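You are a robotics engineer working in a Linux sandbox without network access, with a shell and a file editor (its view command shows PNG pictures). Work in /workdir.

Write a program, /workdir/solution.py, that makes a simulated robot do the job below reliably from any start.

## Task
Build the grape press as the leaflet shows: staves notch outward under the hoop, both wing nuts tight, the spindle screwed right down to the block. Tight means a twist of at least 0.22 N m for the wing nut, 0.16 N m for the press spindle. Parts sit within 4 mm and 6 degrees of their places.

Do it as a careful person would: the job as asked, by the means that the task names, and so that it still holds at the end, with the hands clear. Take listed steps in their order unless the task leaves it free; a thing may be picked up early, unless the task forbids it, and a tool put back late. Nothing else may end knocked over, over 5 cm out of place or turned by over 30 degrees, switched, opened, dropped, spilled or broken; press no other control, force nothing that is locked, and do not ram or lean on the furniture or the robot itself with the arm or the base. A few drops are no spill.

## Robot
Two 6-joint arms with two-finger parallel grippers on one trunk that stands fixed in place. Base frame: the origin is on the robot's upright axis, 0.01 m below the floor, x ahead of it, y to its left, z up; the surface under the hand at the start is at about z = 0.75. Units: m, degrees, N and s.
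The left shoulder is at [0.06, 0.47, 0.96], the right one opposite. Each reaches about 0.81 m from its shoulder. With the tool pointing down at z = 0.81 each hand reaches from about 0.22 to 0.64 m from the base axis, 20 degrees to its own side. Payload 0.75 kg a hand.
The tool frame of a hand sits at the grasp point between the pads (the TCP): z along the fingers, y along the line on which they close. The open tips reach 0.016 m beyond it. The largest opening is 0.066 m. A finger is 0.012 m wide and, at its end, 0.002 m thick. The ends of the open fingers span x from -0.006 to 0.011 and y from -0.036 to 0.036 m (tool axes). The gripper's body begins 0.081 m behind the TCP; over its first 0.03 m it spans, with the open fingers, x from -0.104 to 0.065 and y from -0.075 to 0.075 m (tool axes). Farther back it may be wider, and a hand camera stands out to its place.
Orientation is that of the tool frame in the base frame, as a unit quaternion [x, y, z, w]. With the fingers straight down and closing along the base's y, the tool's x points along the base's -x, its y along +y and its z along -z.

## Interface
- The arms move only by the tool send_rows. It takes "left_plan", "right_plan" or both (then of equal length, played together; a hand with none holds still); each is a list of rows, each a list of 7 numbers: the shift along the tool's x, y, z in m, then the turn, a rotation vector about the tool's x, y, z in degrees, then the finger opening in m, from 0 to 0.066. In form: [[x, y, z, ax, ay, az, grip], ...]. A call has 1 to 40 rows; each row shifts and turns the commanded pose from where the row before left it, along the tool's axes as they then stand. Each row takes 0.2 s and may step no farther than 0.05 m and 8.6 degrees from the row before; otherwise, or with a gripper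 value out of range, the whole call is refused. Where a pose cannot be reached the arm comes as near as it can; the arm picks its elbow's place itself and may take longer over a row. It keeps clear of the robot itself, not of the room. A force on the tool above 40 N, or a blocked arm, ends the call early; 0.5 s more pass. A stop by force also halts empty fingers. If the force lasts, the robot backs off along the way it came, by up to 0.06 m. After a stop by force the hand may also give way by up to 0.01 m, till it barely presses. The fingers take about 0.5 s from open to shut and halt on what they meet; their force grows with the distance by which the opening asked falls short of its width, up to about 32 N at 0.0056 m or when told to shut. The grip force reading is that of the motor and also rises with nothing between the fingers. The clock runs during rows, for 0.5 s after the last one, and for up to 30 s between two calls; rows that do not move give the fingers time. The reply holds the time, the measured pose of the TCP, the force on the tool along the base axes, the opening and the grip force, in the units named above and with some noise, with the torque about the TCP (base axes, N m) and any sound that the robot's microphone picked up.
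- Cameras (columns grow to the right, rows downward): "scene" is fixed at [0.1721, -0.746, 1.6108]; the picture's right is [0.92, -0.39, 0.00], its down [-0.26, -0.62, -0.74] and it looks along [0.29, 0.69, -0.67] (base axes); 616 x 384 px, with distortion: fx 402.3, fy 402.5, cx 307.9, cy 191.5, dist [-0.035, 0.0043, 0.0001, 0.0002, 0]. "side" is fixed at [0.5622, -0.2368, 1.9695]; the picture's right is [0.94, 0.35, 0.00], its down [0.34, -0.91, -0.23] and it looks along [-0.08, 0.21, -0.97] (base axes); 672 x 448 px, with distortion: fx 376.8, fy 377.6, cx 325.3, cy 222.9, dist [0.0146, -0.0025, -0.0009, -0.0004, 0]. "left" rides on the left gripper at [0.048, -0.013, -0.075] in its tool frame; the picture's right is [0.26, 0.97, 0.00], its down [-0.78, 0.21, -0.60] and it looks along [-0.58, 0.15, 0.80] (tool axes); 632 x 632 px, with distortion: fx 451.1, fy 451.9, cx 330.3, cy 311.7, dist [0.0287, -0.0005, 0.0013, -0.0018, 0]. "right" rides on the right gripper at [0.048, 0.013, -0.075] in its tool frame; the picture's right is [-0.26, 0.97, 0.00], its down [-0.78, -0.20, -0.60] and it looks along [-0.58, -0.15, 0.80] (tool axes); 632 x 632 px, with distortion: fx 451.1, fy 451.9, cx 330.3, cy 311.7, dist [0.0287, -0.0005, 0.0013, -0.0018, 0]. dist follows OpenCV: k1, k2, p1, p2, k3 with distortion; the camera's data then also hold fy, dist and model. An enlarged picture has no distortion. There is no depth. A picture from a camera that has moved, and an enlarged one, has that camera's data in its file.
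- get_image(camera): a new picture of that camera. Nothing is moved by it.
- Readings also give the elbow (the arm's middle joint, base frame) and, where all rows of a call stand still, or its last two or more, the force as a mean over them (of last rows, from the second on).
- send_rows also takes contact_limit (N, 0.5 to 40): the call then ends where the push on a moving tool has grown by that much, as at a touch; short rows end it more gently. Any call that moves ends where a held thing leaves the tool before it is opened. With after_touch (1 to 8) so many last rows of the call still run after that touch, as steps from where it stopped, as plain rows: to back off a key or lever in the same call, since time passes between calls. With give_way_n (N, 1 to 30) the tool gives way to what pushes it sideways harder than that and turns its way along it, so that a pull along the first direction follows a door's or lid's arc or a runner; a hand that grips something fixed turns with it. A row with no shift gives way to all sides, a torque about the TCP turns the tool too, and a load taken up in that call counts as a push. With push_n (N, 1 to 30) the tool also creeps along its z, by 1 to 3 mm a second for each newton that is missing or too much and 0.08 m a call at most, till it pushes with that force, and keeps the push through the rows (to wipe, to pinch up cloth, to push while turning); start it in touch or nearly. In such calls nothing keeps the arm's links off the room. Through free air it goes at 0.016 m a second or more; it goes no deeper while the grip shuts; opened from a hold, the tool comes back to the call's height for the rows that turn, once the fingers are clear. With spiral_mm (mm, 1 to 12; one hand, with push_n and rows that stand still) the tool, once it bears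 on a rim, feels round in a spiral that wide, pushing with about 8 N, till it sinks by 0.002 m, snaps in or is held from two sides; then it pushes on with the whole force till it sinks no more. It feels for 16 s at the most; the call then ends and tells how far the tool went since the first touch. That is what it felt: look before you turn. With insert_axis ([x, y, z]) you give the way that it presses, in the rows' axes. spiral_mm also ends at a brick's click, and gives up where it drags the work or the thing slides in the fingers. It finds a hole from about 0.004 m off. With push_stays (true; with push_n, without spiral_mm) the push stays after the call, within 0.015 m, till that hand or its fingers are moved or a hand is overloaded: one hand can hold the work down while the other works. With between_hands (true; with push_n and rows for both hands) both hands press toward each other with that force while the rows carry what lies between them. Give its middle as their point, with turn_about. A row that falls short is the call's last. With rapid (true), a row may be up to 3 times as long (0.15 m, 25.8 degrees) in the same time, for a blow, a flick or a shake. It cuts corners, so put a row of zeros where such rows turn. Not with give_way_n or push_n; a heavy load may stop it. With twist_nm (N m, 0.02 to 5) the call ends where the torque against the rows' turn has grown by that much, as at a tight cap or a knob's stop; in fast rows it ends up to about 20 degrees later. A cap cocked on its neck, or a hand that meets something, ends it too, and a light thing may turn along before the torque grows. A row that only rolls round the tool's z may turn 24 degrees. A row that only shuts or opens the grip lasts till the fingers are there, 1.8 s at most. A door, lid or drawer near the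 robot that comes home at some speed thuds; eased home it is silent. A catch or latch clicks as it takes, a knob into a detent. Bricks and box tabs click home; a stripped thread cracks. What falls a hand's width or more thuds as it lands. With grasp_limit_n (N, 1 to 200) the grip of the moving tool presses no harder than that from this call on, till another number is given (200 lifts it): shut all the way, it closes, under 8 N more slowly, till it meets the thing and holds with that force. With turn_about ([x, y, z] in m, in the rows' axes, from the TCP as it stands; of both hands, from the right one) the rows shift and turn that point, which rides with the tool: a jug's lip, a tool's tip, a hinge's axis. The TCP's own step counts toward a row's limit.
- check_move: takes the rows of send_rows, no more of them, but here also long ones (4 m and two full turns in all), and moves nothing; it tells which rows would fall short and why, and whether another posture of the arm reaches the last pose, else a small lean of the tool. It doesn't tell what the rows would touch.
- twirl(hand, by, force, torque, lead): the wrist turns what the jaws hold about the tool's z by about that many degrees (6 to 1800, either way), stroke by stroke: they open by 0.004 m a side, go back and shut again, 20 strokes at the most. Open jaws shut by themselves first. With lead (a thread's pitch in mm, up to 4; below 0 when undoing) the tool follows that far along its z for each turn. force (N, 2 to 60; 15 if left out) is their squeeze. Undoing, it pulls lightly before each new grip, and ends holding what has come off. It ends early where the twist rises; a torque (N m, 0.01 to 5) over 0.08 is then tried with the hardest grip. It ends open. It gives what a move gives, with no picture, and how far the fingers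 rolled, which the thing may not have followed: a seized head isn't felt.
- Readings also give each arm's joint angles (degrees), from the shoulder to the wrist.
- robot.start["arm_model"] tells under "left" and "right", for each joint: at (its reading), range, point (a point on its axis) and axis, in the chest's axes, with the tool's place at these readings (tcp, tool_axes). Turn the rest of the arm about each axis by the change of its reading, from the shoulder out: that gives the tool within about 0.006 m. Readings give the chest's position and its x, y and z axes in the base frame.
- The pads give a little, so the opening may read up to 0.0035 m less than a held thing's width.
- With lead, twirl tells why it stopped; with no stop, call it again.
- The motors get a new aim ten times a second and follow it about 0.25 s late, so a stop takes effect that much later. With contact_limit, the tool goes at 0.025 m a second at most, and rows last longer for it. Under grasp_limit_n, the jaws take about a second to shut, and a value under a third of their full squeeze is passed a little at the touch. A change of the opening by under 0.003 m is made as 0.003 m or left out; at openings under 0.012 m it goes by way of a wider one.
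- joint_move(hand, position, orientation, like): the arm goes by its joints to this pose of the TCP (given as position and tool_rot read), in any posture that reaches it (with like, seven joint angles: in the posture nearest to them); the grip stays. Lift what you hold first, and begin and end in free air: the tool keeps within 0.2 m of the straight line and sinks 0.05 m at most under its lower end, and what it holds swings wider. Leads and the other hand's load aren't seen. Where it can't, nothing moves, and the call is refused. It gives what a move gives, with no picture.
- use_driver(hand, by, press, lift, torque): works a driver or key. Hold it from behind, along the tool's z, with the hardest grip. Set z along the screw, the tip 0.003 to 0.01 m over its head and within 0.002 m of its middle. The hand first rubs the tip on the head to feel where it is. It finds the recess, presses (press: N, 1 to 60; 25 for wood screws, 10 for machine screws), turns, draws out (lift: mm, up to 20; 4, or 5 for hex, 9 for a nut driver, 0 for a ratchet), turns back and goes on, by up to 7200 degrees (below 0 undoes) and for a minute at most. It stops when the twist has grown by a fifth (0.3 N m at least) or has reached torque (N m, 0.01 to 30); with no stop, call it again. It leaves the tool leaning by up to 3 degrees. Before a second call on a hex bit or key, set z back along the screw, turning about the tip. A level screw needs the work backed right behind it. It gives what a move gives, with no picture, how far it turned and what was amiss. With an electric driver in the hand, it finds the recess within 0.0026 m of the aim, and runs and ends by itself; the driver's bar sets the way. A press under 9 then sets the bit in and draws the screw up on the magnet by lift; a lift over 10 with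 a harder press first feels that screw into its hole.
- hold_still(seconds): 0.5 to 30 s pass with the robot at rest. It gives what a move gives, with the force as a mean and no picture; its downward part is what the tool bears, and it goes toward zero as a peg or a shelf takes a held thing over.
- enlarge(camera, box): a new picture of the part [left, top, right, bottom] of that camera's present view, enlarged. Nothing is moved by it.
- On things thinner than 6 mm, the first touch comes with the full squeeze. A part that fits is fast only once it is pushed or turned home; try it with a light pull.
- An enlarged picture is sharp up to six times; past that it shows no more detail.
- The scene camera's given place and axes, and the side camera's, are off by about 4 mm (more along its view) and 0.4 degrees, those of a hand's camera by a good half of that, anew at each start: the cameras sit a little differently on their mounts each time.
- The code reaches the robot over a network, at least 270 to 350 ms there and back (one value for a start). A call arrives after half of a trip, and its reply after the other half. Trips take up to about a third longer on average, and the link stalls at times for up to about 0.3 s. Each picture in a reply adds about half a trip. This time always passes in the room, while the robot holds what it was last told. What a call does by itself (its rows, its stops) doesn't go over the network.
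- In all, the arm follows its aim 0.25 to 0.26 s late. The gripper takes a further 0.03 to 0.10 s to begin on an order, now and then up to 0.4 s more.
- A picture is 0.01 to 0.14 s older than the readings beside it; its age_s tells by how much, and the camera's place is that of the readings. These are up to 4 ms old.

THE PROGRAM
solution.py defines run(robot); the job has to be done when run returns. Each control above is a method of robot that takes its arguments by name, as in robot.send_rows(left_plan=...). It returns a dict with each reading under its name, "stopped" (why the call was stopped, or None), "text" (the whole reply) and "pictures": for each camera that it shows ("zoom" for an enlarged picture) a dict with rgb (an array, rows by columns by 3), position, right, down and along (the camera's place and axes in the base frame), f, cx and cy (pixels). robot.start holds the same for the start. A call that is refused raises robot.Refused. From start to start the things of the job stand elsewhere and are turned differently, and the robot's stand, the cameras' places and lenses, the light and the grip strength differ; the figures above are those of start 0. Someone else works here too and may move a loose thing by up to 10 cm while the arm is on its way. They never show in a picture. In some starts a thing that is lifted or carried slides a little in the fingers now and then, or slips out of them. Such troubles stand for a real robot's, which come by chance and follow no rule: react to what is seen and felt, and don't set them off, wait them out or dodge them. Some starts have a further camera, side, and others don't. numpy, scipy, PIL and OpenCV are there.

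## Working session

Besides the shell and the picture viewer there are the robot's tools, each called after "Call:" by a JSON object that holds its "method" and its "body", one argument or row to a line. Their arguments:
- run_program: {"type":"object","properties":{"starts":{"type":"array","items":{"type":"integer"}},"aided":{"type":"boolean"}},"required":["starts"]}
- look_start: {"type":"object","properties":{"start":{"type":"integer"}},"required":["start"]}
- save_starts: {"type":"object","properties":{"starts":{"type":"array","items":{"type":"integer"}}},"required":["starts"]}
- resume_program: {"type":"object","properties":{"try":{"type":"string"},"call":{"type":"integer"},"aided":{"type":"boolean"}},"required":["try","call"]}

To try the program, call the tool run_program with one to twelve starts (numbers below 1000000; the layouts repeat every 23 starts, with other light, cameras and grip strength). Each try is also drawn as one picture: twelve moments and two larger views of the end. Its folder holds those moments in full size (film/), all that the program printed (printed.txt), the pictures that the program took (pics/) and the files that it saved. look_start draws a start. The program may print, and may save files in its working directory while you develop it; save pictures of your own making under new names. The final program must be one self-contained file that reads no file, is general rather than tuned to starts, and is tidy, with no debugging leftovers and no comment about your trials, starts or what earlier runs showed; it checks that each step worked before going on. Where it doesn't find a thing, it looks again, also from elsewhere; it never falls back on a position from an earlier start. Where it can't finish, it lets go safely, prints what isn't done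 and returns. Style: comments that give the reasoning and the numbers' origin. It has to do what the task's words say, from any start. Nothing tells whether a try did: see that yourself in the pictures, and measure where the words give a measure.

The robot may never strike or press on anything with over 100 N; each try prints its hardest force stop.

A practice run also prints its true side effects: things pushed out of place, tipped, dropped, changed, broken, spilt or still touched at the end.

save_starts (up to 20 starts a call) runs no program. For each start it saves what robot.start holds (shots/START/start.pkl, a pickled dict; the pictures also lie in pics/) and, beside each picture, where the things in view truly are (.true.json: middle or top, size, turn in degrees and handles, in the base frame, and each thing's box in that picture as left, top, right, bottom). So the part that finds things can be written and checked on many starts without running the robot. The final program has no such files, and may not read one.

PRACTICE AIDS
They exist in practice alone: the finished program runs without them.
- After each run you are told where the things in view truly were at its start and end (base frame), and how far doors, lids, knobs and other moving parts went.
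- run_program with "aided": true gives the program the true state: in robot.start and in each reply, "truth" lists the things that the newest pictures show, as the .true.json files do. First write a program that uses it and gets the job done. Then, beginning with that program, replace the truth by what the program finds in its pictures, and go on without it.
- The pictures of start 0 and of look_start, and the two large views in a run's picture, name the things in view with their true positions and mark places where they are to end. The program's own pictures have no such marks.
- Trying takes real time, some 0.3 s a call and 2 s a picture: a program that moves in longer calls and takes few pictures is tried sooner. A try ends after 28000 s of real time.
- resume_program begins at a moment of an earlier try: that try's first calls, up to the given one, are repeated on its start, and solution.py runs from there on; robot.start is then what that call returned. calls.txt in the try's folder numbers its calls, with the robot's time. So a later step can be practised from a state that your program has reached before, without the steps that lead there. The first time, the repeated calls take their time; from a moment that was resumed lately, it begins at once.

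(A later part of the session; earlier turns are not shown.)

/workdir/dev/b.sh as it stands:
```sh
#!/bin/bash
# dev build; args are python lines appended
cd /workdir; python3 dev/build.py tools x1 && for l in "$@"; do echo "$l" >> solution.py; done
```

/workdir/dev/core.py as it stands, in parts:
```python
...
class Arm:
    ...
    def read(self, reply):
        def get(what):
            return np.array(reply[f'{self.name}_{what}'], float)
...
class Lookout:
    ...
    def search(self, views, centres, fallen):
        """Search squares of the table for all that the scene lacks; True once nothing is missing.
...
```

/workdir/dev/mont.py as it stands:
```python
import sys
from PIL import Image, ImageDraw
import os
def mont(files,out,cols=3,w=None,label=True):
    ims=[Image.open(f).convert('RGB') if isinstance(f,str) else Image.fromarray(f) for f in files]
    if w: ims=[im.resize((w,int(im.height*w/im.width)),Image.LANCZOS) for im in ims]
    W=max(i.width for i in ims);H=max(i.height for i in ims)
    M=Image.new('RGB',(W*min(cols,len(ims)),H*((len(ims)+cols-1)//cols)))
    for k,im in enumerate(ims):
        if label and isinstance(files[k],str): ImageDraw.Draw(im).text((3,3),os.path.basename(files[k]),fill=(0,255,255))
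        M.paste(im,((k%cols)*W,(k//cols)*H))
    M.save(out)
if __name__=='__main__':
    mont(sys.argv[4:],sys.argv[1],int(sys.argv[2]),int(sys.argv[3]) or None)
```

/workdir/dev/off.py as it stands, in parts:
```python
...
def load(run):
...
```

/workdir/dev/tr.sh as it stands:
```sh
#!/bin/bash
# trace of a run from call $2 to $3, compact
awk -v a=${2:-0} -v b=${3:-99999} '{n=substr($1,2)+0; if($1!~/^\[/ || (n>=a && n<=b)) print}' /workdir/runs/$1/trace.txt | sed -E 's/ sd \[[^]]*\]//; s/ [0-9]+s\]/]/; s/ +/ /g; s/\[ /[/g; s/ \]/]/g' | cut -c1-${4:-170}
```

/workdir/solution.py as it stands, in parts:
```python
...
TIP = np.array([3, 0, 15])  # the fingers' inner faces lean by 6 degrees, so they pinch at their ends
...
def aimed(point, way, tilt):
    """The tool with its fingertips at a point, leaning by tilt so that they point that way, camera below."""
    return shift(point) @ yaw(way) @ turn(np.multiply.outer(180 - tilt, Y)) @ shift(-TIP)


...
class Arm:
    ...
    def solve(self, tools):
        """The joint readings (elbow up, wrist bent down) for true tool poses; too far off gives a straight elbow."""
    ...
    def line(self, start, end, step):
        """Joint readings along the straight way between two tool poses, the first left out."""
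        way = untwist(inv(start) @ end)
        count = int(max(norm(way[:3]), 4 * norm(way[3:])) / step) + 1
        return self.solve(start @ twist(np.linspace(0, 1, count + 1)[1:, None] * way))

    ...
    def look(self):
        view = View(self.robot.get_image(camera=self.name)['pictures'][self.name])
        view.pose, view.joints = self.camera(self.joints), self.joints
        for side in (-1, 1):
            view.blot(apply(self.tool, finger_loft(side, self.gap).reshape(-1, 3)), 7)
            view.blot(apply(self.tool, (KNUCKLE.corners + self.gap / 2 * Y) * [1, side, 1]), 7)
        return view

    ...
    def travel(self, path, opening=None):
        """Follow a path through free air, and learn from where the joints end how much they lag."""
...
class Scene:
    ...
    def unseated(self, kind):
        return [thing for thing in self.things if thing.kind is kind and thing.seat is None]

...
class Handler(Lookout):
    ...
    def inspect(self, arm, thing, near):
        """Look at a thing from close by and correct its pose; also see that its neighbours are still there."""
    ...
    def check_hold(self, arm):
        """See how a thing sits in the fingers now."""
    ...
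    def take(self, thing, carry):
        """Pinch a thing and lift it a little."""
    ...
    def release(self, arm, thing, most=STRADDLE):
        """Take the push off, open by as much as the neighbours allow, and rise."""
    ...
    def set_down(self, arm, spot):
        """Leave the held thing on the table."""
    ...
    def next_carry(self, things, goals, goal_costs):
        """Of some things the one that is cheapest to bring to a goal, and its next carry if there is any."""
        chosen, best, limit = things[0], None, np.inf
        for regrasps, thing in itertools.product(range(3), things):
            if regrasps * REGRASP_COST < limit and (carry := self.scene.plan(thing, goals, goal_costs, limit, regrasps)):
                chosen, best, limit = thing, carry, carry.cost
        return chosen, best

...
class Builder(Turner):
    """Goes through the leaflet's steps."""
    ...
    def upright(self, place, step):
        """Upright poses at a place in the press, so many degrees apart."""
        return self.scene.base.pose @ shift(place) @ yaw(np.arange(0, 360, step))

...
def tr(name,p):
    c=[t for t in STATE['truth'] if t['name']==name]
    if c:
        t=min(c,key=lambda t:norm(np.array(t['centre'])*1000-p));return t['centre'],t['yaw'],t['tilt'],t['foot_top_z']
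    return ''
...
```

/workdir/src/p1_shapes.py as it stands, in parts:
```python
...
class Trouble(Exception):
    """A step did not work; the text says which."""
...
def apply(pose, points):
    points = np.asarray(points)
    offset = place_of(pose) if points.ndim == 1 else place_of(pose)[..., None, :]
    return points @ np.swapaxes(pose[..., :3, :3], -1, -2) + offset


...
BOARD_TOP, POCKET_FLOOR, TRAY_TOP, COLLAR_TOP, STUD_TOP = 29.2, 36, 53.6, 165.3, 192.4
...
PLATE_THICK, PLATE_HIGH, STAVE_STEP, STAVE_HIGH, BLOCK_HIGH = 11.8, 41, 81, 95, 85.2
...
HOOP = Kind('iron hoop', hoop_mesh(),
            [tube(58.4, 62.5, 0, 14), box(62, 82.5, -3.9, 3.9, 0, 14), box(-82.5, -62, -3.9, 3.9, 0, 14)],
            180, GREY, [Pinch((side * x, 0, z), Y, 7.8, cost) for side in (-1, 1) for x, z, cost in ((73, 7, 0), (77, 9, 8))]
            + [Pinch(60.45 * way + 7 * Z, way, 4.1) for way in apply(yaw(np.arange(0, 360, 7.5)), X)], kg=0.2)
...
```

```bash
cd /workdir && dev/tr.sh 055_start52 610 640 150 | grep -v "check_place"; cat > dev/t1.py <<'EOF'
from off import *
L=pickle.load(open('/workdir/runs/055_start52/log.pkl','rb'))
for n,k,q,i in L:
  if 616<i<640:
    t=[ (t['name'][4:],t['centre'],t['yaw'],t['tilt']) for t in q.get('truth') or [] if t['name']=='iron hoop' or t['name']=='oak stave' and t['centre'][0]<.49]
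    if n=='send_rows': print(i,len(k.get('left_plan',[])),np.delete(q['left_joint angles'],2),q['left_contact_force'],bool(q['stopped']),t)
EOF
dev/py t1.py
```

```text
[613] inspected iron hoop [-215.6 -27.2 1.1 0.2 51.3]
[613] TAKE iron hoop left 7.8 swivel 0 [73. 0. 7.] tilt 30 cost 0.3 final True at [-215.6 -27.2 1.1 0.2 51.3] ([0.32, 0.003, 0.737], -45.0, 0, [0.73, 
[615] settle 1.6 1 [0.8 1. 0.9 0. -0.4 -0.] q [42.7 46.8 77.4 33.2 58.7 -109.8]
[617] settle 1.6 1 [-1. 0.5 -1.1 0.2 0.2 0.1] q [42.8 50.6 76.8 34.4 56.6 -111.5]
[621] settle 0.7 3 [0.4 -0.5 0.1 -0.1 -0.3 0.2] q [42.9 50.5 76.8 34.6 56.1 -111.8]
[622] grip 0 gap 7.6
[624] check_hold sup 0.36 n 56 [-0.6 -0. -0.3 -0. 1.5 -0.1]
[624] check_hold sup 0.89 n 91 [1.1 -0.6 -1.4 0.2 17.1 -0.1]
[624] PUT iron hoop [0. 0. 117. 0. 180.] gap 7.6
[626] ! send_rows stopped in row 5 (left hand): the force on the tool passed its limit at 42 N (the readings are from after the stop); the commanded p
[627] ! send_rows stopped in row 6 (left hand): the force on the tool passed its limit at 41 N (the readings are from after the stop); the commanded p
[628] ! send_rows stopped in row 6 (left hand): the force on the tool passed its limit at 48 N (the readings are from after the stop); the commanded p
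[629] ! send_rows stopped in row 6 (left hand): the force on the tool passed its limit at 44 N (the readings are from after the stop); the commanded p
[630] ! send_rows stopped in row 5 (left hand): the force on the tool passed its limit at 40 N (the readings are from after the stop); the commanded p
[631] ! send_rows stopped in row 6 (left hand): the force on the tool passed its limit at 43 N (the readings are from after the stop); the commanded p
[631] GAVE UP the left arm keeps being stopped (stopped in row 6 (left hand): the force on the tool passed its limit at 43 N (the readings are from af
[631] CKPT gave up real 1280 cpu 242
[631] ASIDE iron hoop
[632] ! send_rows stopped in row 37 (left hand): the force on the tool passed its limit at 40 N (the readings are from after the stop); the commanded 
[633] ! send_rows stopped in row 5 (left hand): the force on the tool passed its limit at 44 N (the readings are from after the stop); the commanded p
[634] ! send_rows stopped in row 5 (left hand): the force on the tool passed its limit at 42 N (the readings are from after the stop); the commanded p
[635] ! send_rows stopped in row 5 (left hand): the force on the tool passed its limit at 45 N (the readings are from after the stop); the commanded p
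[636] ! send_rows stopped in row 6 (left hand): the force on the tool passed its limit at 42 N (the readings are from after the stop); the commanded p
[637] ! send_rows stopped in row 6 (left hand): the force on the tool passed its limit at 45 N (the readings are from after the stop); the commanded p
[637] ASIDE iron hoop
[638] ! send_rows stopped in row 6 (left hand): the force on the tool passed its limit at 46 N (the readings are from after the stop); the commanded p
[639] ! send_rows stopped in row 6 (left hand): the force on the tool passed its limit at 42 N (the readings are from after the stop); the commanded p
[640] ! send_rows stopped in row 6 (left hand): the force on the tool passed its limit at 45 N (the readings are from after the stop); the commanded p
617 5 [  42.8   50.6   76.8   34.4   56.6 -111.5] [-8.8, 9.3, 5.1] False [('stave', [0.483, 0.011, 0.814], 173.0, 0), (' hoop', [0.32, 0.003, 0.737], -45.0, 0)]
619 2 [  42.9   50.6   76.8   34.4   56.6 -111.5] [-13.2, 12.0, 4.8] False [('stave', [0.483, 0.011, 0.814], 173.0, 0), (' hoop', [0.32, 0.003, 0.737], -45.0, 0)]
620 2 [  42.9   50.6   76.7   34.5   56.  -111.8] [-0.6, 1.8, 2.4] False [('stave', [0.483, 0.011, 0.814], 173.0, 0), (' hoop', [0.32, 0.003, 0.737], -45.0, 0)]
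621 2 [  42.9   50.6   76.8   34.6   56.1 -111.8] [-8.9, 7.6, 4.1] False [('stave', [0.483, 0.011, 0.814], 173.0, 0), (' hoop', [0.32, 0.003, 0.737], -45.0, 0)]
622 2 [  42.9   50.5   76.6   34.3   56.7 -111.7] [-13.7, 12.5, 5.4] False [('stave', [0.483, 0.011, 0.814], 173.0, 0), (' hoop', [0.32, 0.003, 0.737], -45.0, 0)]
623 5 [  42.9   45.3   76.7   32.6   60.9 -108.6] [8.6, -8.7, -10.7] False [('stave', [0.483, 0.011, 0.814], 173.0, 0), (' hoop', [0.323, 0.006, 0.761], -46.0, 17)]
625 40 [ 62.2  30.3  68.9 -46.4  53.5  73.9] [4.2, -12.9, 15.9] False [('stave', [0.488, 0.014, 0.815], 173.0, 9), (' hoop', [0.475, 0.001, 0.923], 84.0, 74)]
626 7 [ 62.5  30.2  72.6 -52.8  48.3  80.4] [-2.9, 5.4, -0.7] True [('stave', [0.488, 0.012, 0.815], 173.0, 7), (' hoop', [0.476, -0.002, 0.923], 82.0, 76)]
627 6 [ 62.   30.3  73.4 -55.3  46.2  82.8] [-1.1, 1.4, 0.6] True [('stave', [0.487, 0.011, 0.814], 173.0, 6), (' hoop', [0.479, -0.004, 0.923], 81.0, 80)]
628 6 [ 61.8  30.2  73.9 -56.6  45.3  84.2] [-1.2, 1.9, 1.3] True [('stave', [0.487, 0.011, 0.814], 173.0, 6), (' hoop', [0.48, -0.004, 0.923], 81.0, 81)]
629 6 [ 61.7  30.2  74.  -56.6  45.2  84.4] [-1.4, 1.3, 1.7] True [('stave', [0.487, 0.012, 0.814], 173.0, 6), (' hoop', [0.48, -0.004, 0.923], 81.0, 81)]
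630 6 [ 61.8  30.2  74.3 -57.5  44.9  85.2] [-4.0, 7.4, -0.7] True [('stave', [0.486, 0.012, 0.814], 173.0, 5), (' hoop', [0.48, -0.004, 0.923], 81.0, 82)]
631 6 [ 61.7  30.2  74.4 -57.8  44.8  85.6] [-1.6, 3.0, 1.8] True [('stave', [0.486, 0.011, 0.814], 173.0, 5), (' hoop', [0.481, -0.004, 0.923], 81.0, 82)]
632 40 [  37.8   31.3   93.5   61.    57.1 -115.2] [1.4, -3.3, 1.1] True [('stave', [0.483, 0.013, 0.829], 169.0, 11), (' hoop', [0.365, 0.063, 0.814], -29.0, 96)]
633 7 [  37.8   32.5   92.9   63.7   56.5 -116.8] [7.2, -6.2, -0.2] True [('stave', [0.483, 0.013, 0.829], 169.0, 11), (' hoop', [0.367, 0.059, 0.813], -29.0, 97)]
634 7 [  38.4   33.2   92.9   65.5   56.  -119.2] [-4.1, -0.1, 0.4] True [('stave', [0.483, 0.013, 0.829], 169.0, 11), (' hoop', [0.378, 0.052, 0.813], -27.0, 102)]
635 7 [  38.7   33.6   92.8   66.2   55.9 -120.5] [1.1, -2.6, -0.6] True [('stave', [0.483, 0.013, 0.829], 169.0, 11), (' hoop', [0.38, 0.05, 0.813], -27.0, 104)]
636 7 [  39.3   34.1   92.8   67.2   55.7 -121.8] [4.8, -5.5, -2.0] True [('stave', [0.483, 0.013, 0.829], 169.0, 11), (' hoop', [0.379, 0.047, 0.812], -27.0, 107)]
637 7 [  39.6   34.4   92.8   67.7   55.5 -122.9] [1.7, -4.9, -0.5] True [('stave', [0.483, 0.013, 0.829], 169.0, 11), (' hoop', [0.378, 0.046, 0.811], -27.0, 109)]
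638 7 [  39.7   34.6   92.8   68.1   55.4 -123.3] [1.4, -2.8, 0.8] True [('stave', [0.483, 0.013, 0.829], 169.0, 11), (' hoop', [0.378, 0.046, 0.811], -27.0, 109)]
639 7 [  39.8   34.7   92.8   68.6   55.4 -124. ] [-0.2, -1.1, 1.4] True [('stave', [0.483, 0.013, 0.829], 169.0, 11), (' hoop', [0.378, 0.045, 0.811], -27.0, 110)]
```

View /workdir/runs/055_start52/film.png

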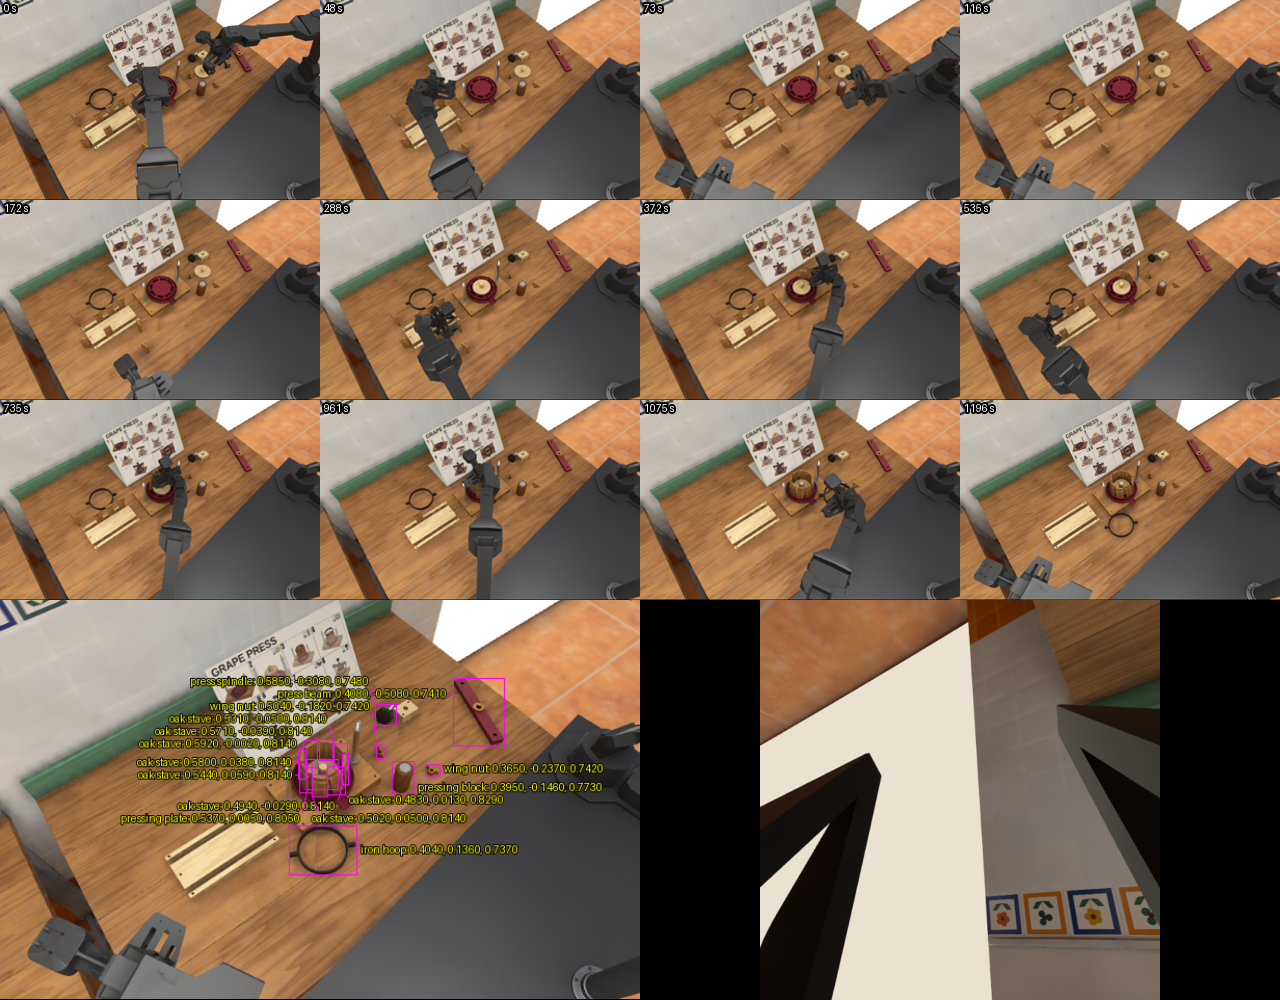

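```bash
cd /workdir && sed -n '/^Pinch/,/^STOCK/p' src/p1_shapes.py | grep -v '^$' | head -150
```

```text
Pinch = namedtuple('Pinch', 'point line width cost bite', defaults=(0, 0))
def across(height, width, angles, cost=0):
    """Pinches across the z axis."""
    return [Pinch(height * Z, apply(yaw(angle), X), width, cost) for angle in angles]
PALE, OCHRE, RED, GREY = (-2, 2, 2), (0, 7, -7), (3, -3, 0), (-3, -0.5, 3)
BASE = Kind('press base', base_mesh(),
            [box(-85, 85, -130, 130, 0, BOARD_TOP), box(-105, -80, -14, 14, BOARD_TOP, 41),
             tube(0, 82, 0, POCKET_FLOOR), tube(0, 48, 0, TRAY_TOP), tube(62, 68, 0, TRAY_TOP), tube(77, 82, 0, 46)]
            + [tube(0, r, z0, z1, y) for y in (-POST_Y, POST_Y)
               for r, z0, z1 in ((8, 0, 162), (11, 161, COLLAR_TOP), (5, COLLAR_TOP, STUD_TOP))])
PLATE = Kind('pressing plate',
             Mesh([lathe([(0, 1.2), (45.3, 1.2), (45.3, PLATE_THICK), (12, PLATE_THICK), (12, 37.8),
                          (10.1, PLATE_HIGH), (0, PLATE_HIGH)], n=36)]),
             [tube(0, 45.3, 0, PLATE_THICK), tube(0, 12, 0, PLATE_HIGH)], 0, PALE,
             across(28, 24, range(0, 180, 15)))
STAVE = Kind('oak stave', stave_mesh(),
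             [box(-7, 4.5, -17.1, 17.1, 0, STAVE_STEP), box(-7, 7, -10, 10, 0, STAVE_STEP),
              box(-7, 0.5, -17.1, 17.1, 0, STAVE_HIGH)], 360, OCHRE,
             [Pinch((-0.4, y, 73), X, 13.6) for y in (-9, 0, 9)] + [Pinch((-3, y, 88.5), X, 8) for y in (-6, 0, 6)]
             + [Pinch((x, 0, z), Y, 34.2, cost) for x, z, cost in ((-1.5, 74, 0), (2, 75, 1), (-4.3, 89, 0))]
             # From corner to corner, for pockets that no arm faces; and lower down, for a stave that has fallen.
             + [Pinch((-1.3, 0, 71), apply(yaw(angle), Y), 36, 8, 7) for angle in (-19, 19)]
             + [Pinch((-1.5, y, z), line, width, 4) for z in (12, 35, 58)
                for y, line, width in ((0, Y, 34.2), (-9, X, 13.6), (9, X, 13.6))],
             [ORIGIN, -90 * Y, 90 * Y, 90 * X, -90 * X], 180 * np.eye(3))
HOOP = Kind('iron hoop', hoop_mesh(),
            [tube(58.4, 62.5, 0, 14), box(62, 82.5, -3.9, 3.9, 0, 14), box(-82.5, -62, -3.9, 3.9, 0, 14)],
            180, GREY, [Pinch((side * x, 0, z), Y, 7.8, cost) for side in (-1, 1) for x, z, cost in ((73, 7, 0), (77, 9, 8))]
            + [Pinch(60.45 * way + 7 * Z, way, 4.1) for way in apply(yaw(np.arange(0, 360, 7.5)), X)], kg=0.2)
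BLOCK = Kind('pressing block',
             Mesh([lathe([(0, 0), (22.8, 0), (22.8, 80.2), (21.1, 83.2), (14.1, 83.2), (14.1, BLOCK_HIGH),
                          (0, BLOCK_HIGH)], n=32)]),
             [tube(0, 22.8, 0, BLOCK_HIGH)], 0, OCHRE,
             across(68, 45.6, range(0, 180, 15)), [ORIGIN, 90 * X], [180 * X], 0.1)
BEAM = Kind('press beam', beam_mesh(),
            [box(-18, 18, -125, 125, 0, BEAM_THICK), tube(0, 16, 0, BOSS_TOP)], 180, RED,
            across(8, 36, [0]) + across(20.5, 32, range(15, 180, 15), 6), [ORIGIN, 90 * Y], kg=0.3)
NUT = Kind('wing nut', nut_mesh(), [tube(0, 10, 0, 12.7), box(-20.6, 20.6, -2.2, 2.2, 8, 22.5)], 180, OCHRE,
           across(7, 19.4, [90]) + across(16, 41.2, [0], 12), [ORIGIN, 123 * X, 180 * X])
SPINDLE = Kind('press spindle', spindle_mesh(), [tube(0, 7, 0, 71), tube(0, 26.3, KNOB_FOOT, KNOB_TOP)], 60,
               GREY, across(77, 52.6, [0, 60, 120]) + across(58, 14, range(0, 180, 20)) + across(42, 14, range(0, 180, 20))
               + [Pinch(apply(yaw(angle), (17, 0, 77)), Z, 18) for angle in range(0, 360, 30)],
               [75 * X, ORIGIN, 180 * X], [15 * Z, 30 * Z, 45 * Z], 0.1)
RACK_BARS = (-65, -53), (-37, 37), (53, 65)
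RACK = Kind('stave rack', Mesh([cuboid(*span, -125, 125, 1, RACK_HIGH) for span in RACK_BARS]),
            [box(*span, -125, 125, 0, RACK_HIGH) for span in RACK_BARS], 180, PALE)
HOLDER = Kind('spindle holder',
              Mesh([cuboid(-22, 22, -30, 30, 1, HOLDER_HIGH),
                    lathe([(7.3, HOLDER_HIGH + 0.05), (7.2, HOLDER_HIGH + 0.05), (7.2, 1)])]),
              [tube(7.3, 22, 0, HOLDER_HIGH)] + [box(-22, 22, y, y + 22, 0, HOLDER_HIGH) for y in (-30, 8)],
              180, PALE)
LEAFLET = Kind('leaflet', Mesh([slab([(0, 0), (3, 0), (151, LEAFLET_HIGH), (148, LEAFLET_HIGH)], 211)]),
               [box(0.55 * z, 193, -211, 211, z, z + 27) for z in range(0, LEAFLET_HIGH, 27)])
# The robot's own platform, in the base frame, grown by the 13 mm that the cameras may misplace the table by.
STAND = Kind('platform', Mesh([cuboid(-220, 193, -613, 613, 700, 848)]), [box(-220, 193, -613, 613, 700, 848)])
# In the order of searching: what is easy to see comes first and then misleads no more.
STOCK = {RACK: 1, HOOP: 1, PLATE: 1, BEAM: 1, HOLDER: 1, BLOCK: 1, NUT: 2, SPINDLE: 1, STAVE: 8}
```

```bash
cd /workdir && cat > dev/t1.py <<'EOF'
from off import *
import re
for f in sorted(glob.glob('/workdir/runs/0[3-9]*/trace.txt')):
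    T=open(f).read().split('\n');L=None
    for l in T:
        if 'TAKE iron hoop' in l:
            c=int(l[1:].split()[0]);L=L or pickle.load(open(f[:-9]+'log.pkl','rb'))
            tilts=[t['tilt'] for n,k,q,i in L if c<i<c+22 for t in q.get('truth') or [] if t['name']=='iron hoop']
            h=l.split('hoop ')[1].split()[0];gf=max(q.get(h+'_gripper_force',0) for n,k,q,i in L if c<i<c+22)
            print(f[14:-10],re.sub(r' +',' ',l.split('hoop ')[1].split(' at ')[0]).replace('swivel','sw'),'maxtilt',max(tilts,default=None),gf)
EOF
dev/py t1.py
```

```text
038_start25 left 4.1 sw 0 [55.8 23.1 7. ] tilt 30 cost 8.5 final False maxtilt 2 33.4
038_start25 left 7.8 sw 0 [73. 0. 7.] tilt 23 cost 0.3 final True maxtilt 0 32.6
038_start25 left 7.8 sw 0 [73. 0. 7.] tilt 23 cost 0.3 final True maxtilt 5 33.4
038_start26 right 7.8 sw -40 [-73. 0. 7.] tilt 53 cost 32.1 final True maxtilt 0 0.1
038_start26 right 7.8 sw -40 [-73. 0. 7.] tilt 53 cost 31.5 final True maxtilt 0 0.2
038_start26 right 7.8 sw -40 [-73. 0. 7.] tilt 53 cost 32.2 final True maxtilt 0 0.1
038_start26 right 7.8 sw -40 [-73. 0. 7.] tilt 53 cost 32.0 final True maxtilt 0 0.2
038_start26 right 7.8 sw -40 [-73. 0. 7.] tilt 53 cost 31.8 final True maxtilt 0 0.2
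038_start26 right 7.8 sw -40 [-73. 0. 7.] tilt 53 cost 32.5 final True maxtilt 0 0.2
038_start26 right 7.8 sw -40 [-73. 0. 7.] tilt 53 cost 32.1 final True maxtilt 0 0.1
038_start26 right 7.8 sw -40 [-73. 0. 7.] tilt 53 cost 32.0 final True maxtilt 0 0.1
038_start26 right 7.8 sw -40 [-73. 0. 7.] tilt 53 cost 32.2 final True maxtilt 0 0.2
038_start26 right 7.8 sw -40 [-73. 0. 7.] tilt 53 cost 32.1 final True maxtilt 0 0.2
038_start26 right 7.8 sw -40 [-73. 0. 7.] tilt 53 cost 32.1 final True maxtilt 0 0.2
038_start26 right 7.8 sw -40 [-73. 0. 7.] tilt 53 cost 32.1 final True maxtilt 0 0.2
038_start3 left 4.1 sw 0 [-36.8 48. 7. ] tilt 45 cost 10.4 final False maxtilt 2 33.4
038_start3 right 7.8 sw 0 [-73. -0. 7.] tilt 15 cost 1.5 final True maxtilt 3 33.3
038_start38 left 4.1 sw 0 [59.9 7.9 7. ] tilt 38 cost 9.0 final False maxtilt 1 33.6
038_start41 left 4.1 sw 0 [-55.8 23.1 7. ] tilt 38 cost 9.0 final False maxtilt 2 33.2
038_start41 right 7.8 sw 0 [73. 0. 7.] tilt 23 cost 0.3 final True maxtilt 0 0.1
038_start41 right 7.8 sw 0 [73. 0. 7.] tilt 30 cost 0.2 final True maxtilt 2 33.4
041_start17 left 4.1 sw 0 [58.4 15.6 7. ] tilt 38 cost 1.2 final True maxtilt 6 25.5
043_start10 left 4.1 sw 0 [-48. 36.8 7. ] tilt 38 cost 9.1 final False maxtilt 1 29.6
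043_start10 left 4.1 sw 0 [52.4 30.2 7. ] tilt 30 cost 8.8 final False maxtilt 1 29.7
043_start10 left 7.8 sw 0 [73. 0. 7.] tilt 30 cost 0.3 final True maxtilt 6 29.5
043_start14 left 4.1 sw 0 [59.9 7.9 7. ] tilt 38 cost 9.9 final False maxtilt 2 28.3
043_start14 left 4.1 sw 0 [59.9 7.9 7. ] tilt 38 cost 9.2 final False maxtilt 2 28.3
043_start14 right 7.8 sw 0 [-73. 0. 7.] tilt 15 cost 0.8 final True maxtilt 1 28.7
043_start16 left 7.8 sw 0 [73. 0. 7.] tilt 53 cost 7.2 final True maxtilt 0 29.8
043_start16 left 7.8 sw 0 [73. 0. 7.] tilt 53 cost 7.2 final True maxtilt 27 30.6
043_start19 left 4.1 sw 0 [58.4 15.6 7. ] tilt 30 cost 8.6 final False maxtilt 0 31.0
043_start19 left 4.1 sw 0 [58.4 15.6 7. ] tilt 30 cost 8.6 final False maxtilt 1 31.8
043_start19 right 7.8 sw 0 [-73. 0. 7.] tilt 30 cost 0.3 final True maxtilt 1 31.7
043_start21 left 4.1 sw 0 [-30.2 52.4 7. ] tilt 38 cost 9.0 final False maxtilt 1 30.6
043_start21 left 4.1 sw 0 [-23.1 55.8 7. ] tilt 38 cost 9.0 final False maxtilt 2 30.9
043_start21 left 7.8 sw 0 [73. 0. 7.] tilt 38 cost 0.6 final True maxtilt 7 30.4
043_start23 left 7.8 sw 0 [-73. 0. 7.] tilt 30 cost 1.7 final True maxtilt 1 32.8
043_start23 left 7.8 sw 0 [73. 0. 7.] tilt 38 cost 0.4 final True maxtilt 1 33.5
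043_start7 left 7.8 sw 0 [-73. 0. 7.] tilt 30 cost 0.4 final True maxtilt 0 0.1
043_start7 left 7.8 sw 0 [-73. 0. 7.] tilt 38 cost 1.0 final True maxtilt 0 28.7
043_start7 left 7.8 sw 0 [-73. 0. 7.] tilt 38 cost 1.4 final True maxtilt 1 29.6
044_start24 left 4.1 sw 0 [-52.4 30.2 7. ] tilt 30 cost 8.7 final False maxtilt 3 31.3
044_start24 right 7.8 sw 0 [-73. 0. 7.] tilt 30 cost 0.3 final True maxtilt 2 31.6
044_start27 left 4.1 sw 0 [-30.2 52.4 7. ] tilt 30 cost 8.6 final False maxtilt 2 33.7
044_start27 left 7.8 sw 0 [73. 0. 7.] tilt 30 cost 0.3 final True maxtilt 4 33.2
044_start28 left 7.8 sw 0 [73. 0. 7.] tilt 30 cost 0.3 final True maxtilt 2 22.4
044_start29 left 4.1 sw 0 [48. 36.8 7. ] tilt 38 cost 9.2 final False maxtilt 3 32.5
044_start29 left 7.8 sw 0 [73. 0. 7.] tilt 30 cost 0.3 final True maxtilt 7 32.4
044_start31 left 4.1 sw 0 [58.4 15.6 7. ] tilt 23 cost 9.0 final False maxtilt 1 30.2
044_start31 right 7.8 sw 0 [-73. 0. 7.] tilt 23 cost 0.4 final True maxtilt 2 30.5
044_start32 left 7.8 sw 0 [73. 0. 7.] tilt 45 cost 1.3 final True maxtilt 0 20.4
044_start32 left 7.8 sw 0 [-73. 0. 7.] tilt 38 cost 4.6 final True maxtilt 1 29.4
044_start35 left 4.1 sw 0 [55.8 23.1 7. ] tilt 38 cost 9.1 final False maxtilt 2 32.4
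044_start35 right 7.8 sw 0 [-73. 0. 7.] tilt 30 cost 0.3 final True maxtilt 2 32.4
045_start33 left 4.1 sw 0 [-48. 36.8 7. ] tilt 38 cost 9.0 final False maxtilt 2 21.6
045_start33 left 7.8 sw 0 [73. 0. 7.] tilt 30 cost 0.5 final True maxtilt 3 21.3
045_start36 left 4.1 sw 0 [-59.9 7.9 7. ] tilt 23 cost 8.8 final False maxtilt 2 25.4
045_start36 right 7.8 sw 0 [-73. 0. 7.] tilt 30 cost 0.4 final True maxtilt 2 25.4
045_start37 left 4.1 sw 0 [59.9 7.9 7. ] tilt 38 cost 10.0 final False maxtilt 2 33.7
045_start37 right 7.8 sw 0 [-73. 0. 7.] tilt 15 cost 0.8 final True maxtilt 1 33.3
045_start39 left 7.8 sw 0 [73. 0. 7.] tilt 53 cost 7.3 final True maxtilt 26 33.4
045_start40 left 7.8 sw 0 [73. 0. 7.] tilt 23 cost 0.4 final True maxtilt 0 22.8
045_start40 left 4.1 sw 0 [55.8 23.1 7. ] tilt 38 cost 9.1 final False maxtilt 2 29.1
045_start40 left 7.8 sw 0 [73. 0. 7.] tilt 30 cost 0.3 final True maxtilt 2 29.3
045_start49 right 7.8 sw -10 [-73. 0. 7.] tilt 45 cost 16.4 final True maxtilt 16 33.6
045_start99 left 7.8 sw 0 [-73. 0. 7.] tilt 38 cost 10.0 final False maxtilt 0 31.4
045_start99 right 7.8 sw 0 [-73. 0. 7.] tilt 38 cost 0.9 final True maxtilt 1 31.4
048_start39 left 7.8 sw 0 [73. 0. 7.] tilt 53 cost 7.3 final True maxtilt 27 33.5
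050_start34 left 4.1 sw 0 [58.4 15.6 7. ] tilt 31 cost 0.7 final True maxtilt 1 24.7
050_start34 right 7.8 sw 0 [-73. 0. 7.] tilt 30 cost 0.4 final True maxtilt 1 24.4
050_start34 right 7.8 sw 0 [-73. 0. 7.] tilt 30 cost 0.4 final True maxtilt 2 24.2
050_start38 left 4.1 sw 0 [59.9 7.9 7. ] tilt 38 cost 9.3 final False maxtilt 2 33.6
050_start38 right 7.8 sw 0 [-73. 0. 7.] tilt 38 cost 0.4 final True maxtilt 5 33.4
050_start41 left 4.1 sw 0 [-55.8 23.1 7. ] tilt 38 cost 9.2 final False maxtilt 2 33.5
050_start41 right 7.8 sw 0 [73. 0. 7.] tilt 23 cost 0.4 final True maxtilt 1 32.7
050_start41 right 7.8 sw 0 [73. 0. 7.] tilt 23 cost 0.9 final True maxtilt 0 33.0
050_start41 right 7.8 sw 0 [73. -0. 7.] tilt 15 cost 1.4 final True maxtilt 7 33.6
050_start42 left 4.1 sw 0 [55.8 23.1 7. ] tilt 30 cost 8.6 final False maxtilt 1 33.6
050_start42 right 7.8 sw 0 [-73. 0. 7.] tilt 30 cost 0.3 final True maxtilt 1 33.6
050_start43 left 4.1 sw 0 [58.4 15.6 7. ] tilt 38 cost 8.8 final False maxtilt 2 31.6
050_start43 right 7.8 sw 0 [-73. 0. 7.] tilt 30 cost 0.4 final True maxtilt 1 31.4
050_start44 left 4.1 sw 0 [59.9 7.9 7. ] tilt 38 cost 9.5 final False maxtilt 1 33.7
050_start44 right 7.8 sw 0 [-73. 0. 7.] tilt 15 cost 1.7 final True maxtilt 1 33.2
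050_start45 left 4.1 sw 0 [55.8 23.1 7. ] tilt 30 cost 8.6 final False maxtilt 2 33.4
050_start45 left 7.8 sw 0 [73. 0. 7.] tilt 30 cost 0.3 final True maxtilt 1 33.4
055_start46 left 7.8 sw 0 [-73. 0. 7.] tilt 23 cost 0.6 final True maxtilt 1 25.4
055_start47 left 4.1 sw 0 [-58.4 15.6 7. ] tilt 30 cost 8.7 final False maxtilt 2 28.3
055_start47 right 7.8 sw 0 [-73. 0. 7.] tilt 30 cost 0.3 final True maxtilt 2 28.2
055_start47 right 7.8 sw 0 [73. 0. 7.] tilt 30 cost 0.3 final True maxtilt 2 28.7
055_start48 left 4.1 sw -10 [55.8 23.1 7. ] tilt 45 cost 28.9 final False maxtilt 1 32.4
055_start48 right 7.8 sw 0 [-73. 0. 7.] tilt 23 cost 0.4 final True maxtilt 1 32.2
055_start51 left 7.8 sw 0 [73. 0. 7.] tilt 30 cost 0.3 final True maxtilt 1 33.6
055_start52 left 4.1 sw 0 [48. 36.8 7. ] tilt 38 cost 9.2 final False maxtilt 1 20.6
055_start52 left 7.8 sw 0 [73. 0. 7.] tilt 30 cost 0.3 final True maxtilt 102 20.4
055_start53 left 7.8 sw 0 [-73. 0. 7.] tilt 30 cost 0.4 final True maxtilt 1 33.6
055_start53 left 7.8 sw 0 [-73. 0. 7.] tilt 38 cost 0.4 final True maxtilt 1 33.8
055_start57 left 4.1 sw 0 [52.4 30.2 7. ] tilt 31 cost 8.7 final False maxtilt 1 33.2
055_start57 right 7.8 sw 0 [-73. 0. 7.] tilt 30 cost 0.3 final True maxtilt 1 33.3
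```

```bash
cd /workdir && cat > dev/t1.py <<'EOF'
from off import *
import re
num=lambda s:np.array([float(x) for x in re.search(r'\[([-0-9. e]+)\]',s[12:]).group(1).split()])
for f in sorted(glob.glob('/workdir/runs/0[345]*/trace.txt')):
    if f[14:17]<'038': continue
    T=open(f).read().split('\n');L=None;take=None
    for k,l in enumerate(T):
        if 'TAKE' in l: take=int(l[1:].split()[0]);at=num('            '+l.split(' at ')[1])
        if 'LOST' in l and "'send'" in l and "'take'" not in l:
            p=num(l);nx=next((x for x in T[k+1:] if 'FOUND' in x or 'GAVE' in x or 'END' in x),'')
            q=num(nx) if 'FOUND' in nx else None
            print(f[15:-10].replace('start',''),l.split('LOST ')[1].split()[1][:5],'D' if any('DROP' in x for x in T[k-4:k]) else '',at[:2].round().astype(int).tolist(),p[:3].round().astype(int).tolist(),None if q is None else (q-p)[:2].round().astype(int).tolist())
EOF
dev/py t1.py | sort -k2,2 -s | tr -d ' ' | paste - - 
```

```text
38_25beam[-53,-488][-11,-210,229][-93,-36]	43_14beamD[202,-329][157,-244,222][18,-89]
43_16beamD[166,-357][157,-358,96][-4,-2]	43_21beamD[130,-449][-4,1,213][106,-164]
43_23beamD[158,-370][136,-373,78][0,-2]	43_23beam[138,-373][125,-374,193][-8,-14]
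43_7beamD[120,-310][126,-309,79][-6,-2]	44_28beam[-168,-275][-166,-277,28][-6,-1]
50_38beam[219,-410][162,-424,122][-1,-19]	50_42beam[178,-414][3,1,202][124,100]
43_10blockD[19,-182][-3,2,217][4,-3]	43_16blockD[86,-183][0,1,109][0,-2]
43_19blockD[77,-221][-2,0,244][169,-216]	43_21blockD[114,-277][110,-262,192][29,-13]
43_23blockD[38,-229][24,-126,219][2,-67]	43_23block[25,-193][23,-193,146][-14,-187]
43_7blockD[-22,-241][-23,-244,254][-14,-11]	43_10hoopD[194,327][192,329,192][-2,2]
43_14hoopD[192,315][178,318,156][-4,1]	43_19hoopD[138,290][91,250,230][56,30]
43_21hoopD[213,314][174,286,68][38,29]	43_23hoopD[172,316][1,-1,148][-5,1]
50_41hoop[-221,-68][-220,-67,121][13,-2]	43_10nutD[-106,-311][-40,-139,200][-63,-87]
43_10nutD[-102,-225][-102,-224,167][0,0]	43_14nutD[-181,-328][-222,45,18][1,0]
43_16nutD[-197,61][-5,106,248][-95,31]	43_19nutD[-182,-330][-58,-158,204][312,237]
43_7nutD[-108,-452][-109,-451,196][1,-1]	43_7nut[-108,-452][-3,-104,252][3,-2]
43_7nutD[-124,-338][-154,-1,24][-3,-2]	45_33nut[-108,-311][-108,-312,111][-15,-13]
45_36nut[-48,-380][-1,-104,220][1,-1]	50_41nut[-133,-241][0,-105,200][0,0]
40_0plateD[-173,-115][-135,-83,89][-34,-31]	40_3plateD[145,-80][-3,2,123][17,-13]
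42_4plateD[-119,-476][-121,-476,119][4,-2]	43_10spindD[22,-257][-232,-102,97][-17,-17]
43_14spindD[-11,-373][-10,-373,220][-4,-9]	43_16spindD[13,-207][14,-200,253][0,-3]
43_19spindD[22,-426][-57,-295,34][56,-91]	43_7spindD[12,-310][-13,-90,249]None
50_43spind[-271,95][-250,89,46][-20,7]	38_2stave[-180,99][39,40,56][88,-69]
38_25stave[-186,170][-47,8,130][-215,50]	38_34stave[-274,48][50,-6,81][-2,8]
38_38stave[-15,147][-265,18,26][10,17]	41_1staveD[-61,511][81,259,115][47,155]
41_1staveD[-161,263][-143,256,152][-106,73]	41_1staveD[-242,35][1,-54,100]None
41_1staveD[53,210][-199,-132,136][-14,89]	41_1staveD[-171,271][-274,1,12]None
41_1stave[-199,-134][-198,-133,124][-46,34]	41_12staveD[-240,187][-205,151,101][1,56]
41_12staveD[-240,87][-37,-38,86]None	41_12staveD[46,338][-42,-39,247][11,11]
41_12staveD[-295,110][-148,90,12][-16,-5]	41_12staveD[-206,208][-204,204,227][153,-52]
41_15staveD[-199,262][-201,266,144][28,-21]	41_15staveD[-45,343][-3,58,210]None
41_17staveD[-209,278][-244,68,26][47,65]	41_17staveD[46,343][31,158,211][76,128]
41_17staveD[-198,132][-197,131,250][-9,6]	41_17staveD[-249,82][-250,82,113][-7,1]
41_8staveD[-213,191][30,49,220][-123,154]	41_8staveD[-72,393][-54,0,209][7,16]
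41_8staveD[-44,341][-55,1,83][0,-1]	43_10staveD[-44,343][0,56,188][10,-11]
43_14staveD[-224,43][27,40,158][-140,47]	43_14staveD[-112,86][-230,60,52][-22,23]
43_19staveD[44,213][39,214,148][6,0]	43_19staveD[45,278][-72,163,64][66,106]
43_21staveD[-175,104][-80,9,115][14,69]	43_23staveD[93,452][76,291,224][27,120]
43_23staveD[-45,277][-39,274,186][-7,4]	43_23staveD[44,277][-38,38,114][-130,0]
43_7staveD[-85,477][-16,309,216][-42,141]	43_7staveD[-45,277][-39,275,237][-61,-28]
45_39stave[-86,413][-40,42,201][99,-100]	55_48stave[-264,90][-207,93,160]None
```

```bash
cd /workdir && ls runs/055_start52/ck_*; grep -n "class Kind" -A22 src/p1_shapes.py; cat > /tmp/x.py <<'EOF'
def slip_on_hoop(s):
    sc=s.scene;th=sc.unseated(HOOP)[0];seats=s.upright((POCKET_FLOOR+STAVE_STEP)*Z,180)
    _,c=s.next_carry([th],seats,0);s.inspect(c.arm,th,c.arm.solve(c.start@c.grasp));_,c=s.next_carry([th],seats,0);s.take(th,c);_,c=s.next_carry([th],seats,0);s.set_down(c.arm,c.target);spot=c.target
    tilt=lambda:tr('iron hoop',th.middle)[2]
    for x,z,t in (73,7,30),(69,7,30),(73,4,30),(69,4,30),(69,7,10),(69,5,45),(68,3,15),(73,7,10):
        s.inspect(c.arm,th,c.arm.joints);_,c=s.next_carry([th],seats,0);a=c.arm;side=np.sign(apply(c.grasp,TIP)[0])
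        c=c._replace(grasp=aimed([side*x,0,z],90+90*side,t));s.take(th,c);t1=tilt();p=apply(inv(a.in_hand),TIP);q=a.joints
        a.travel([q+[0,-6,0,0,0,0],q]*3);a.look();print(x,z,t,'tilt',t1,tilt(),p.round(1),a.gap);s.check_hold(a)
        a.travel(a.line(a.tool,spot@c.grasp,5));s.release(a,th);th.pose=spot
    raise Trouble('dev stop')
Builder.slip_on_hoop=slip_on_hoop
EOF
dev/b.sh "HASTY=False"; cat /tmp/x.py >> solution.py
```

```text
runs/055_start52/ck_100.pkl
runs/055_start52/ck_134.pkl
runs/055_start52/ck_182.pkl
runs/055_start52/ck_218.pkl
runs/055_start52/ck_336.pkl
runs/055_start52/ck_414.pkl
runs/055_start52/ck_458.pkl
runs/055_start52/ck_499.pkl
runs/055_start52/ck_546.pkl
runs/055_start52/ck_586.pkl
runs/055_start52/ck_631.pkl
259:class Kind:
260-    """What things of one kind share.
261-
262-    period: the turn about z after which it looks the same (0 for round things).
263-    tint: weights for the logarithms of red, green and blue that give about 1 more on it than on the table.
264-    pinches: where it can be taken; things without any are fixed.
265-    tips: the turns from upright that give the ways it can lie on the table.
266-    twins: the turns after which it looks nearly the same.
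267-    """
268-
269-    def __init__(self, name, mesh, solids, period=360, tint=None, pinches=(), tips=(ORIGIN,), twins=(), kg=0.04):
270-        self.name, self.mesh, self.solids, self.period = name, mesh, solids, period
271-        self.tint, self.pinches, self.kg = tint, pinches, kg
272-        self.dots = mesh.dots(8 if pinches else 20)
273-        self.few_dots = self.dots[::len(self.dots) // 40 + 1]
274-        self.twins = turn([ORIGIN, *twins], mesh.middle)
275-        self.rests = np.array([grounded(mesh, tip) for tip in turn(tips)])
276-
277-    @functools.cached_property
278-    def slants(self):
279-        """The further ways it can lie where something props it, with its corners 10 mm or 11 degrees apart in them."""
280-        tips = (turn(np.outer(np.arange(0, 110, 2), Y))[:, None] @ yaw(np.arange(0, 360, 3))).reshape(-1, 4, 4)
281-        alike = (self.twins[:, None] @ yaw(np.arange(0, 360, self.period or 3))).reshape(-1, 4, 4)
```

Call:
{"method": "resume_program", "body": {
  "try": "055_start52",
  "call": 586,
  "aided": true
}}

```text
start 52: the program ran to its end; ended at 1290 s after 143 calls; force stops 6, the hardest at 40 N; side effects: none; picture: runs/056_start52/film.png
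truly, at the start (base frame, m): oak stave middle [0.565, 0.461, 0.778], turned 142.0 degrees; oak stave middle [0.534, 0.35, 0.778], turned 173.0 degrees; oak stave middle [0.46, 0.227, 0.778], turned -103.0 degrees; oak stave middle [0.36, 0.279, 0.778], turned -77.0 degrees; oak stave middle [0.696, 0.428, 0.778], turned 88.0 degrees; oak stave middle [0.623, 0.339, 0.778], turned 173.0 degrees; oak stave middle [0.615, 0.275, 0.778], turned 173.0 degrees; oak stave middle [0.608, 0.21, 0.778], turned 173.0 degrees; iron hoop middle [0.731, 0.258, 0.737], turned -22.0 degrees; pressing plate middle [0.478, -0.26, 0.751], turned 88.0 degrees; pressing block middle [0.395, -0.146, 0.773], turned 119.0 degrees; press beam middle [0.408, -0.508, 0.741], turned 153.0 degrees; wing nut middle [0.504, -0.182, 0.742], turned -22.0 degrees; wing nut middle [0.365, -0.237, 0.742], turned 8.0 degrees; press spindle middle [0.585, -0.308, 0.748], turned -74.0 degrees
truly, at the end (base frame, m): oak stave middle [0.592, -0.002, 0.814], turned -7.0 degrees; oak stave middle [0.58, 0.038, 0.814], turned 38.0 degrees; oak stave middle [0.571, -0.039, 0.814], turned -52.0 degrees; oak stave middle [0.531, -0.05, 0.814], turned -97.0 degrees; oak stave middle [0.544, 0.059, 0.814], turned 83.0 degrees; oak stave middle [0.483, 0.011, 0.814], turned 173.0 degrees; oak stave middle [0.494, -0.029, 0.814], turned -142.0 degrees; oak stave middle [0.504, 0.048, 0.814], turned 128.0 degrees; iron hoop middle [0.319, 0.095, 0.737], turned -89.0 degrees; pressing plate middle [0.537, 0.005, 0.805], turned -9.0 degrees; pressing block middle [0.395, -0.146, 0.773], turned 119.0 degrees; press beam middle [0.408, -0.508, 0.741], turned 153.0 degrees; wing nut middle [0.504, -0.182, 0.742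], turned -22.0 degrees; wing nut middle [0.365, -0.237, 0.742], turned 8.0 degrees; press spindle middle [0.585, -0.308, 0.748], turned -74.0 degrees
resume 055_start52/ck_586 1040.7
73 7 30 tilt 18 17 [72.  -0.   7.6] 7.6
69 7 30 tilt 17 16 [66.8 -0.   7. ] 7.6
73 4 30 tilt 16 16 [75.1  0.4  6.1] 7.6
69 4 30 tilt 18 16 [66.8  0.1  5.1] 7.6
69 7 10 tilt 5 8 [68.6  0.1  6.4] 7.6
Stopped: the left arm keeps being stopped (stopped in row 14 (left hand): the force on the tool passed its limit at 40 N (the readings are from after the stop); the commanded pose is now the measured one). Not done: the hoop, the block, the beam, the wing nuts, the spindle.
```

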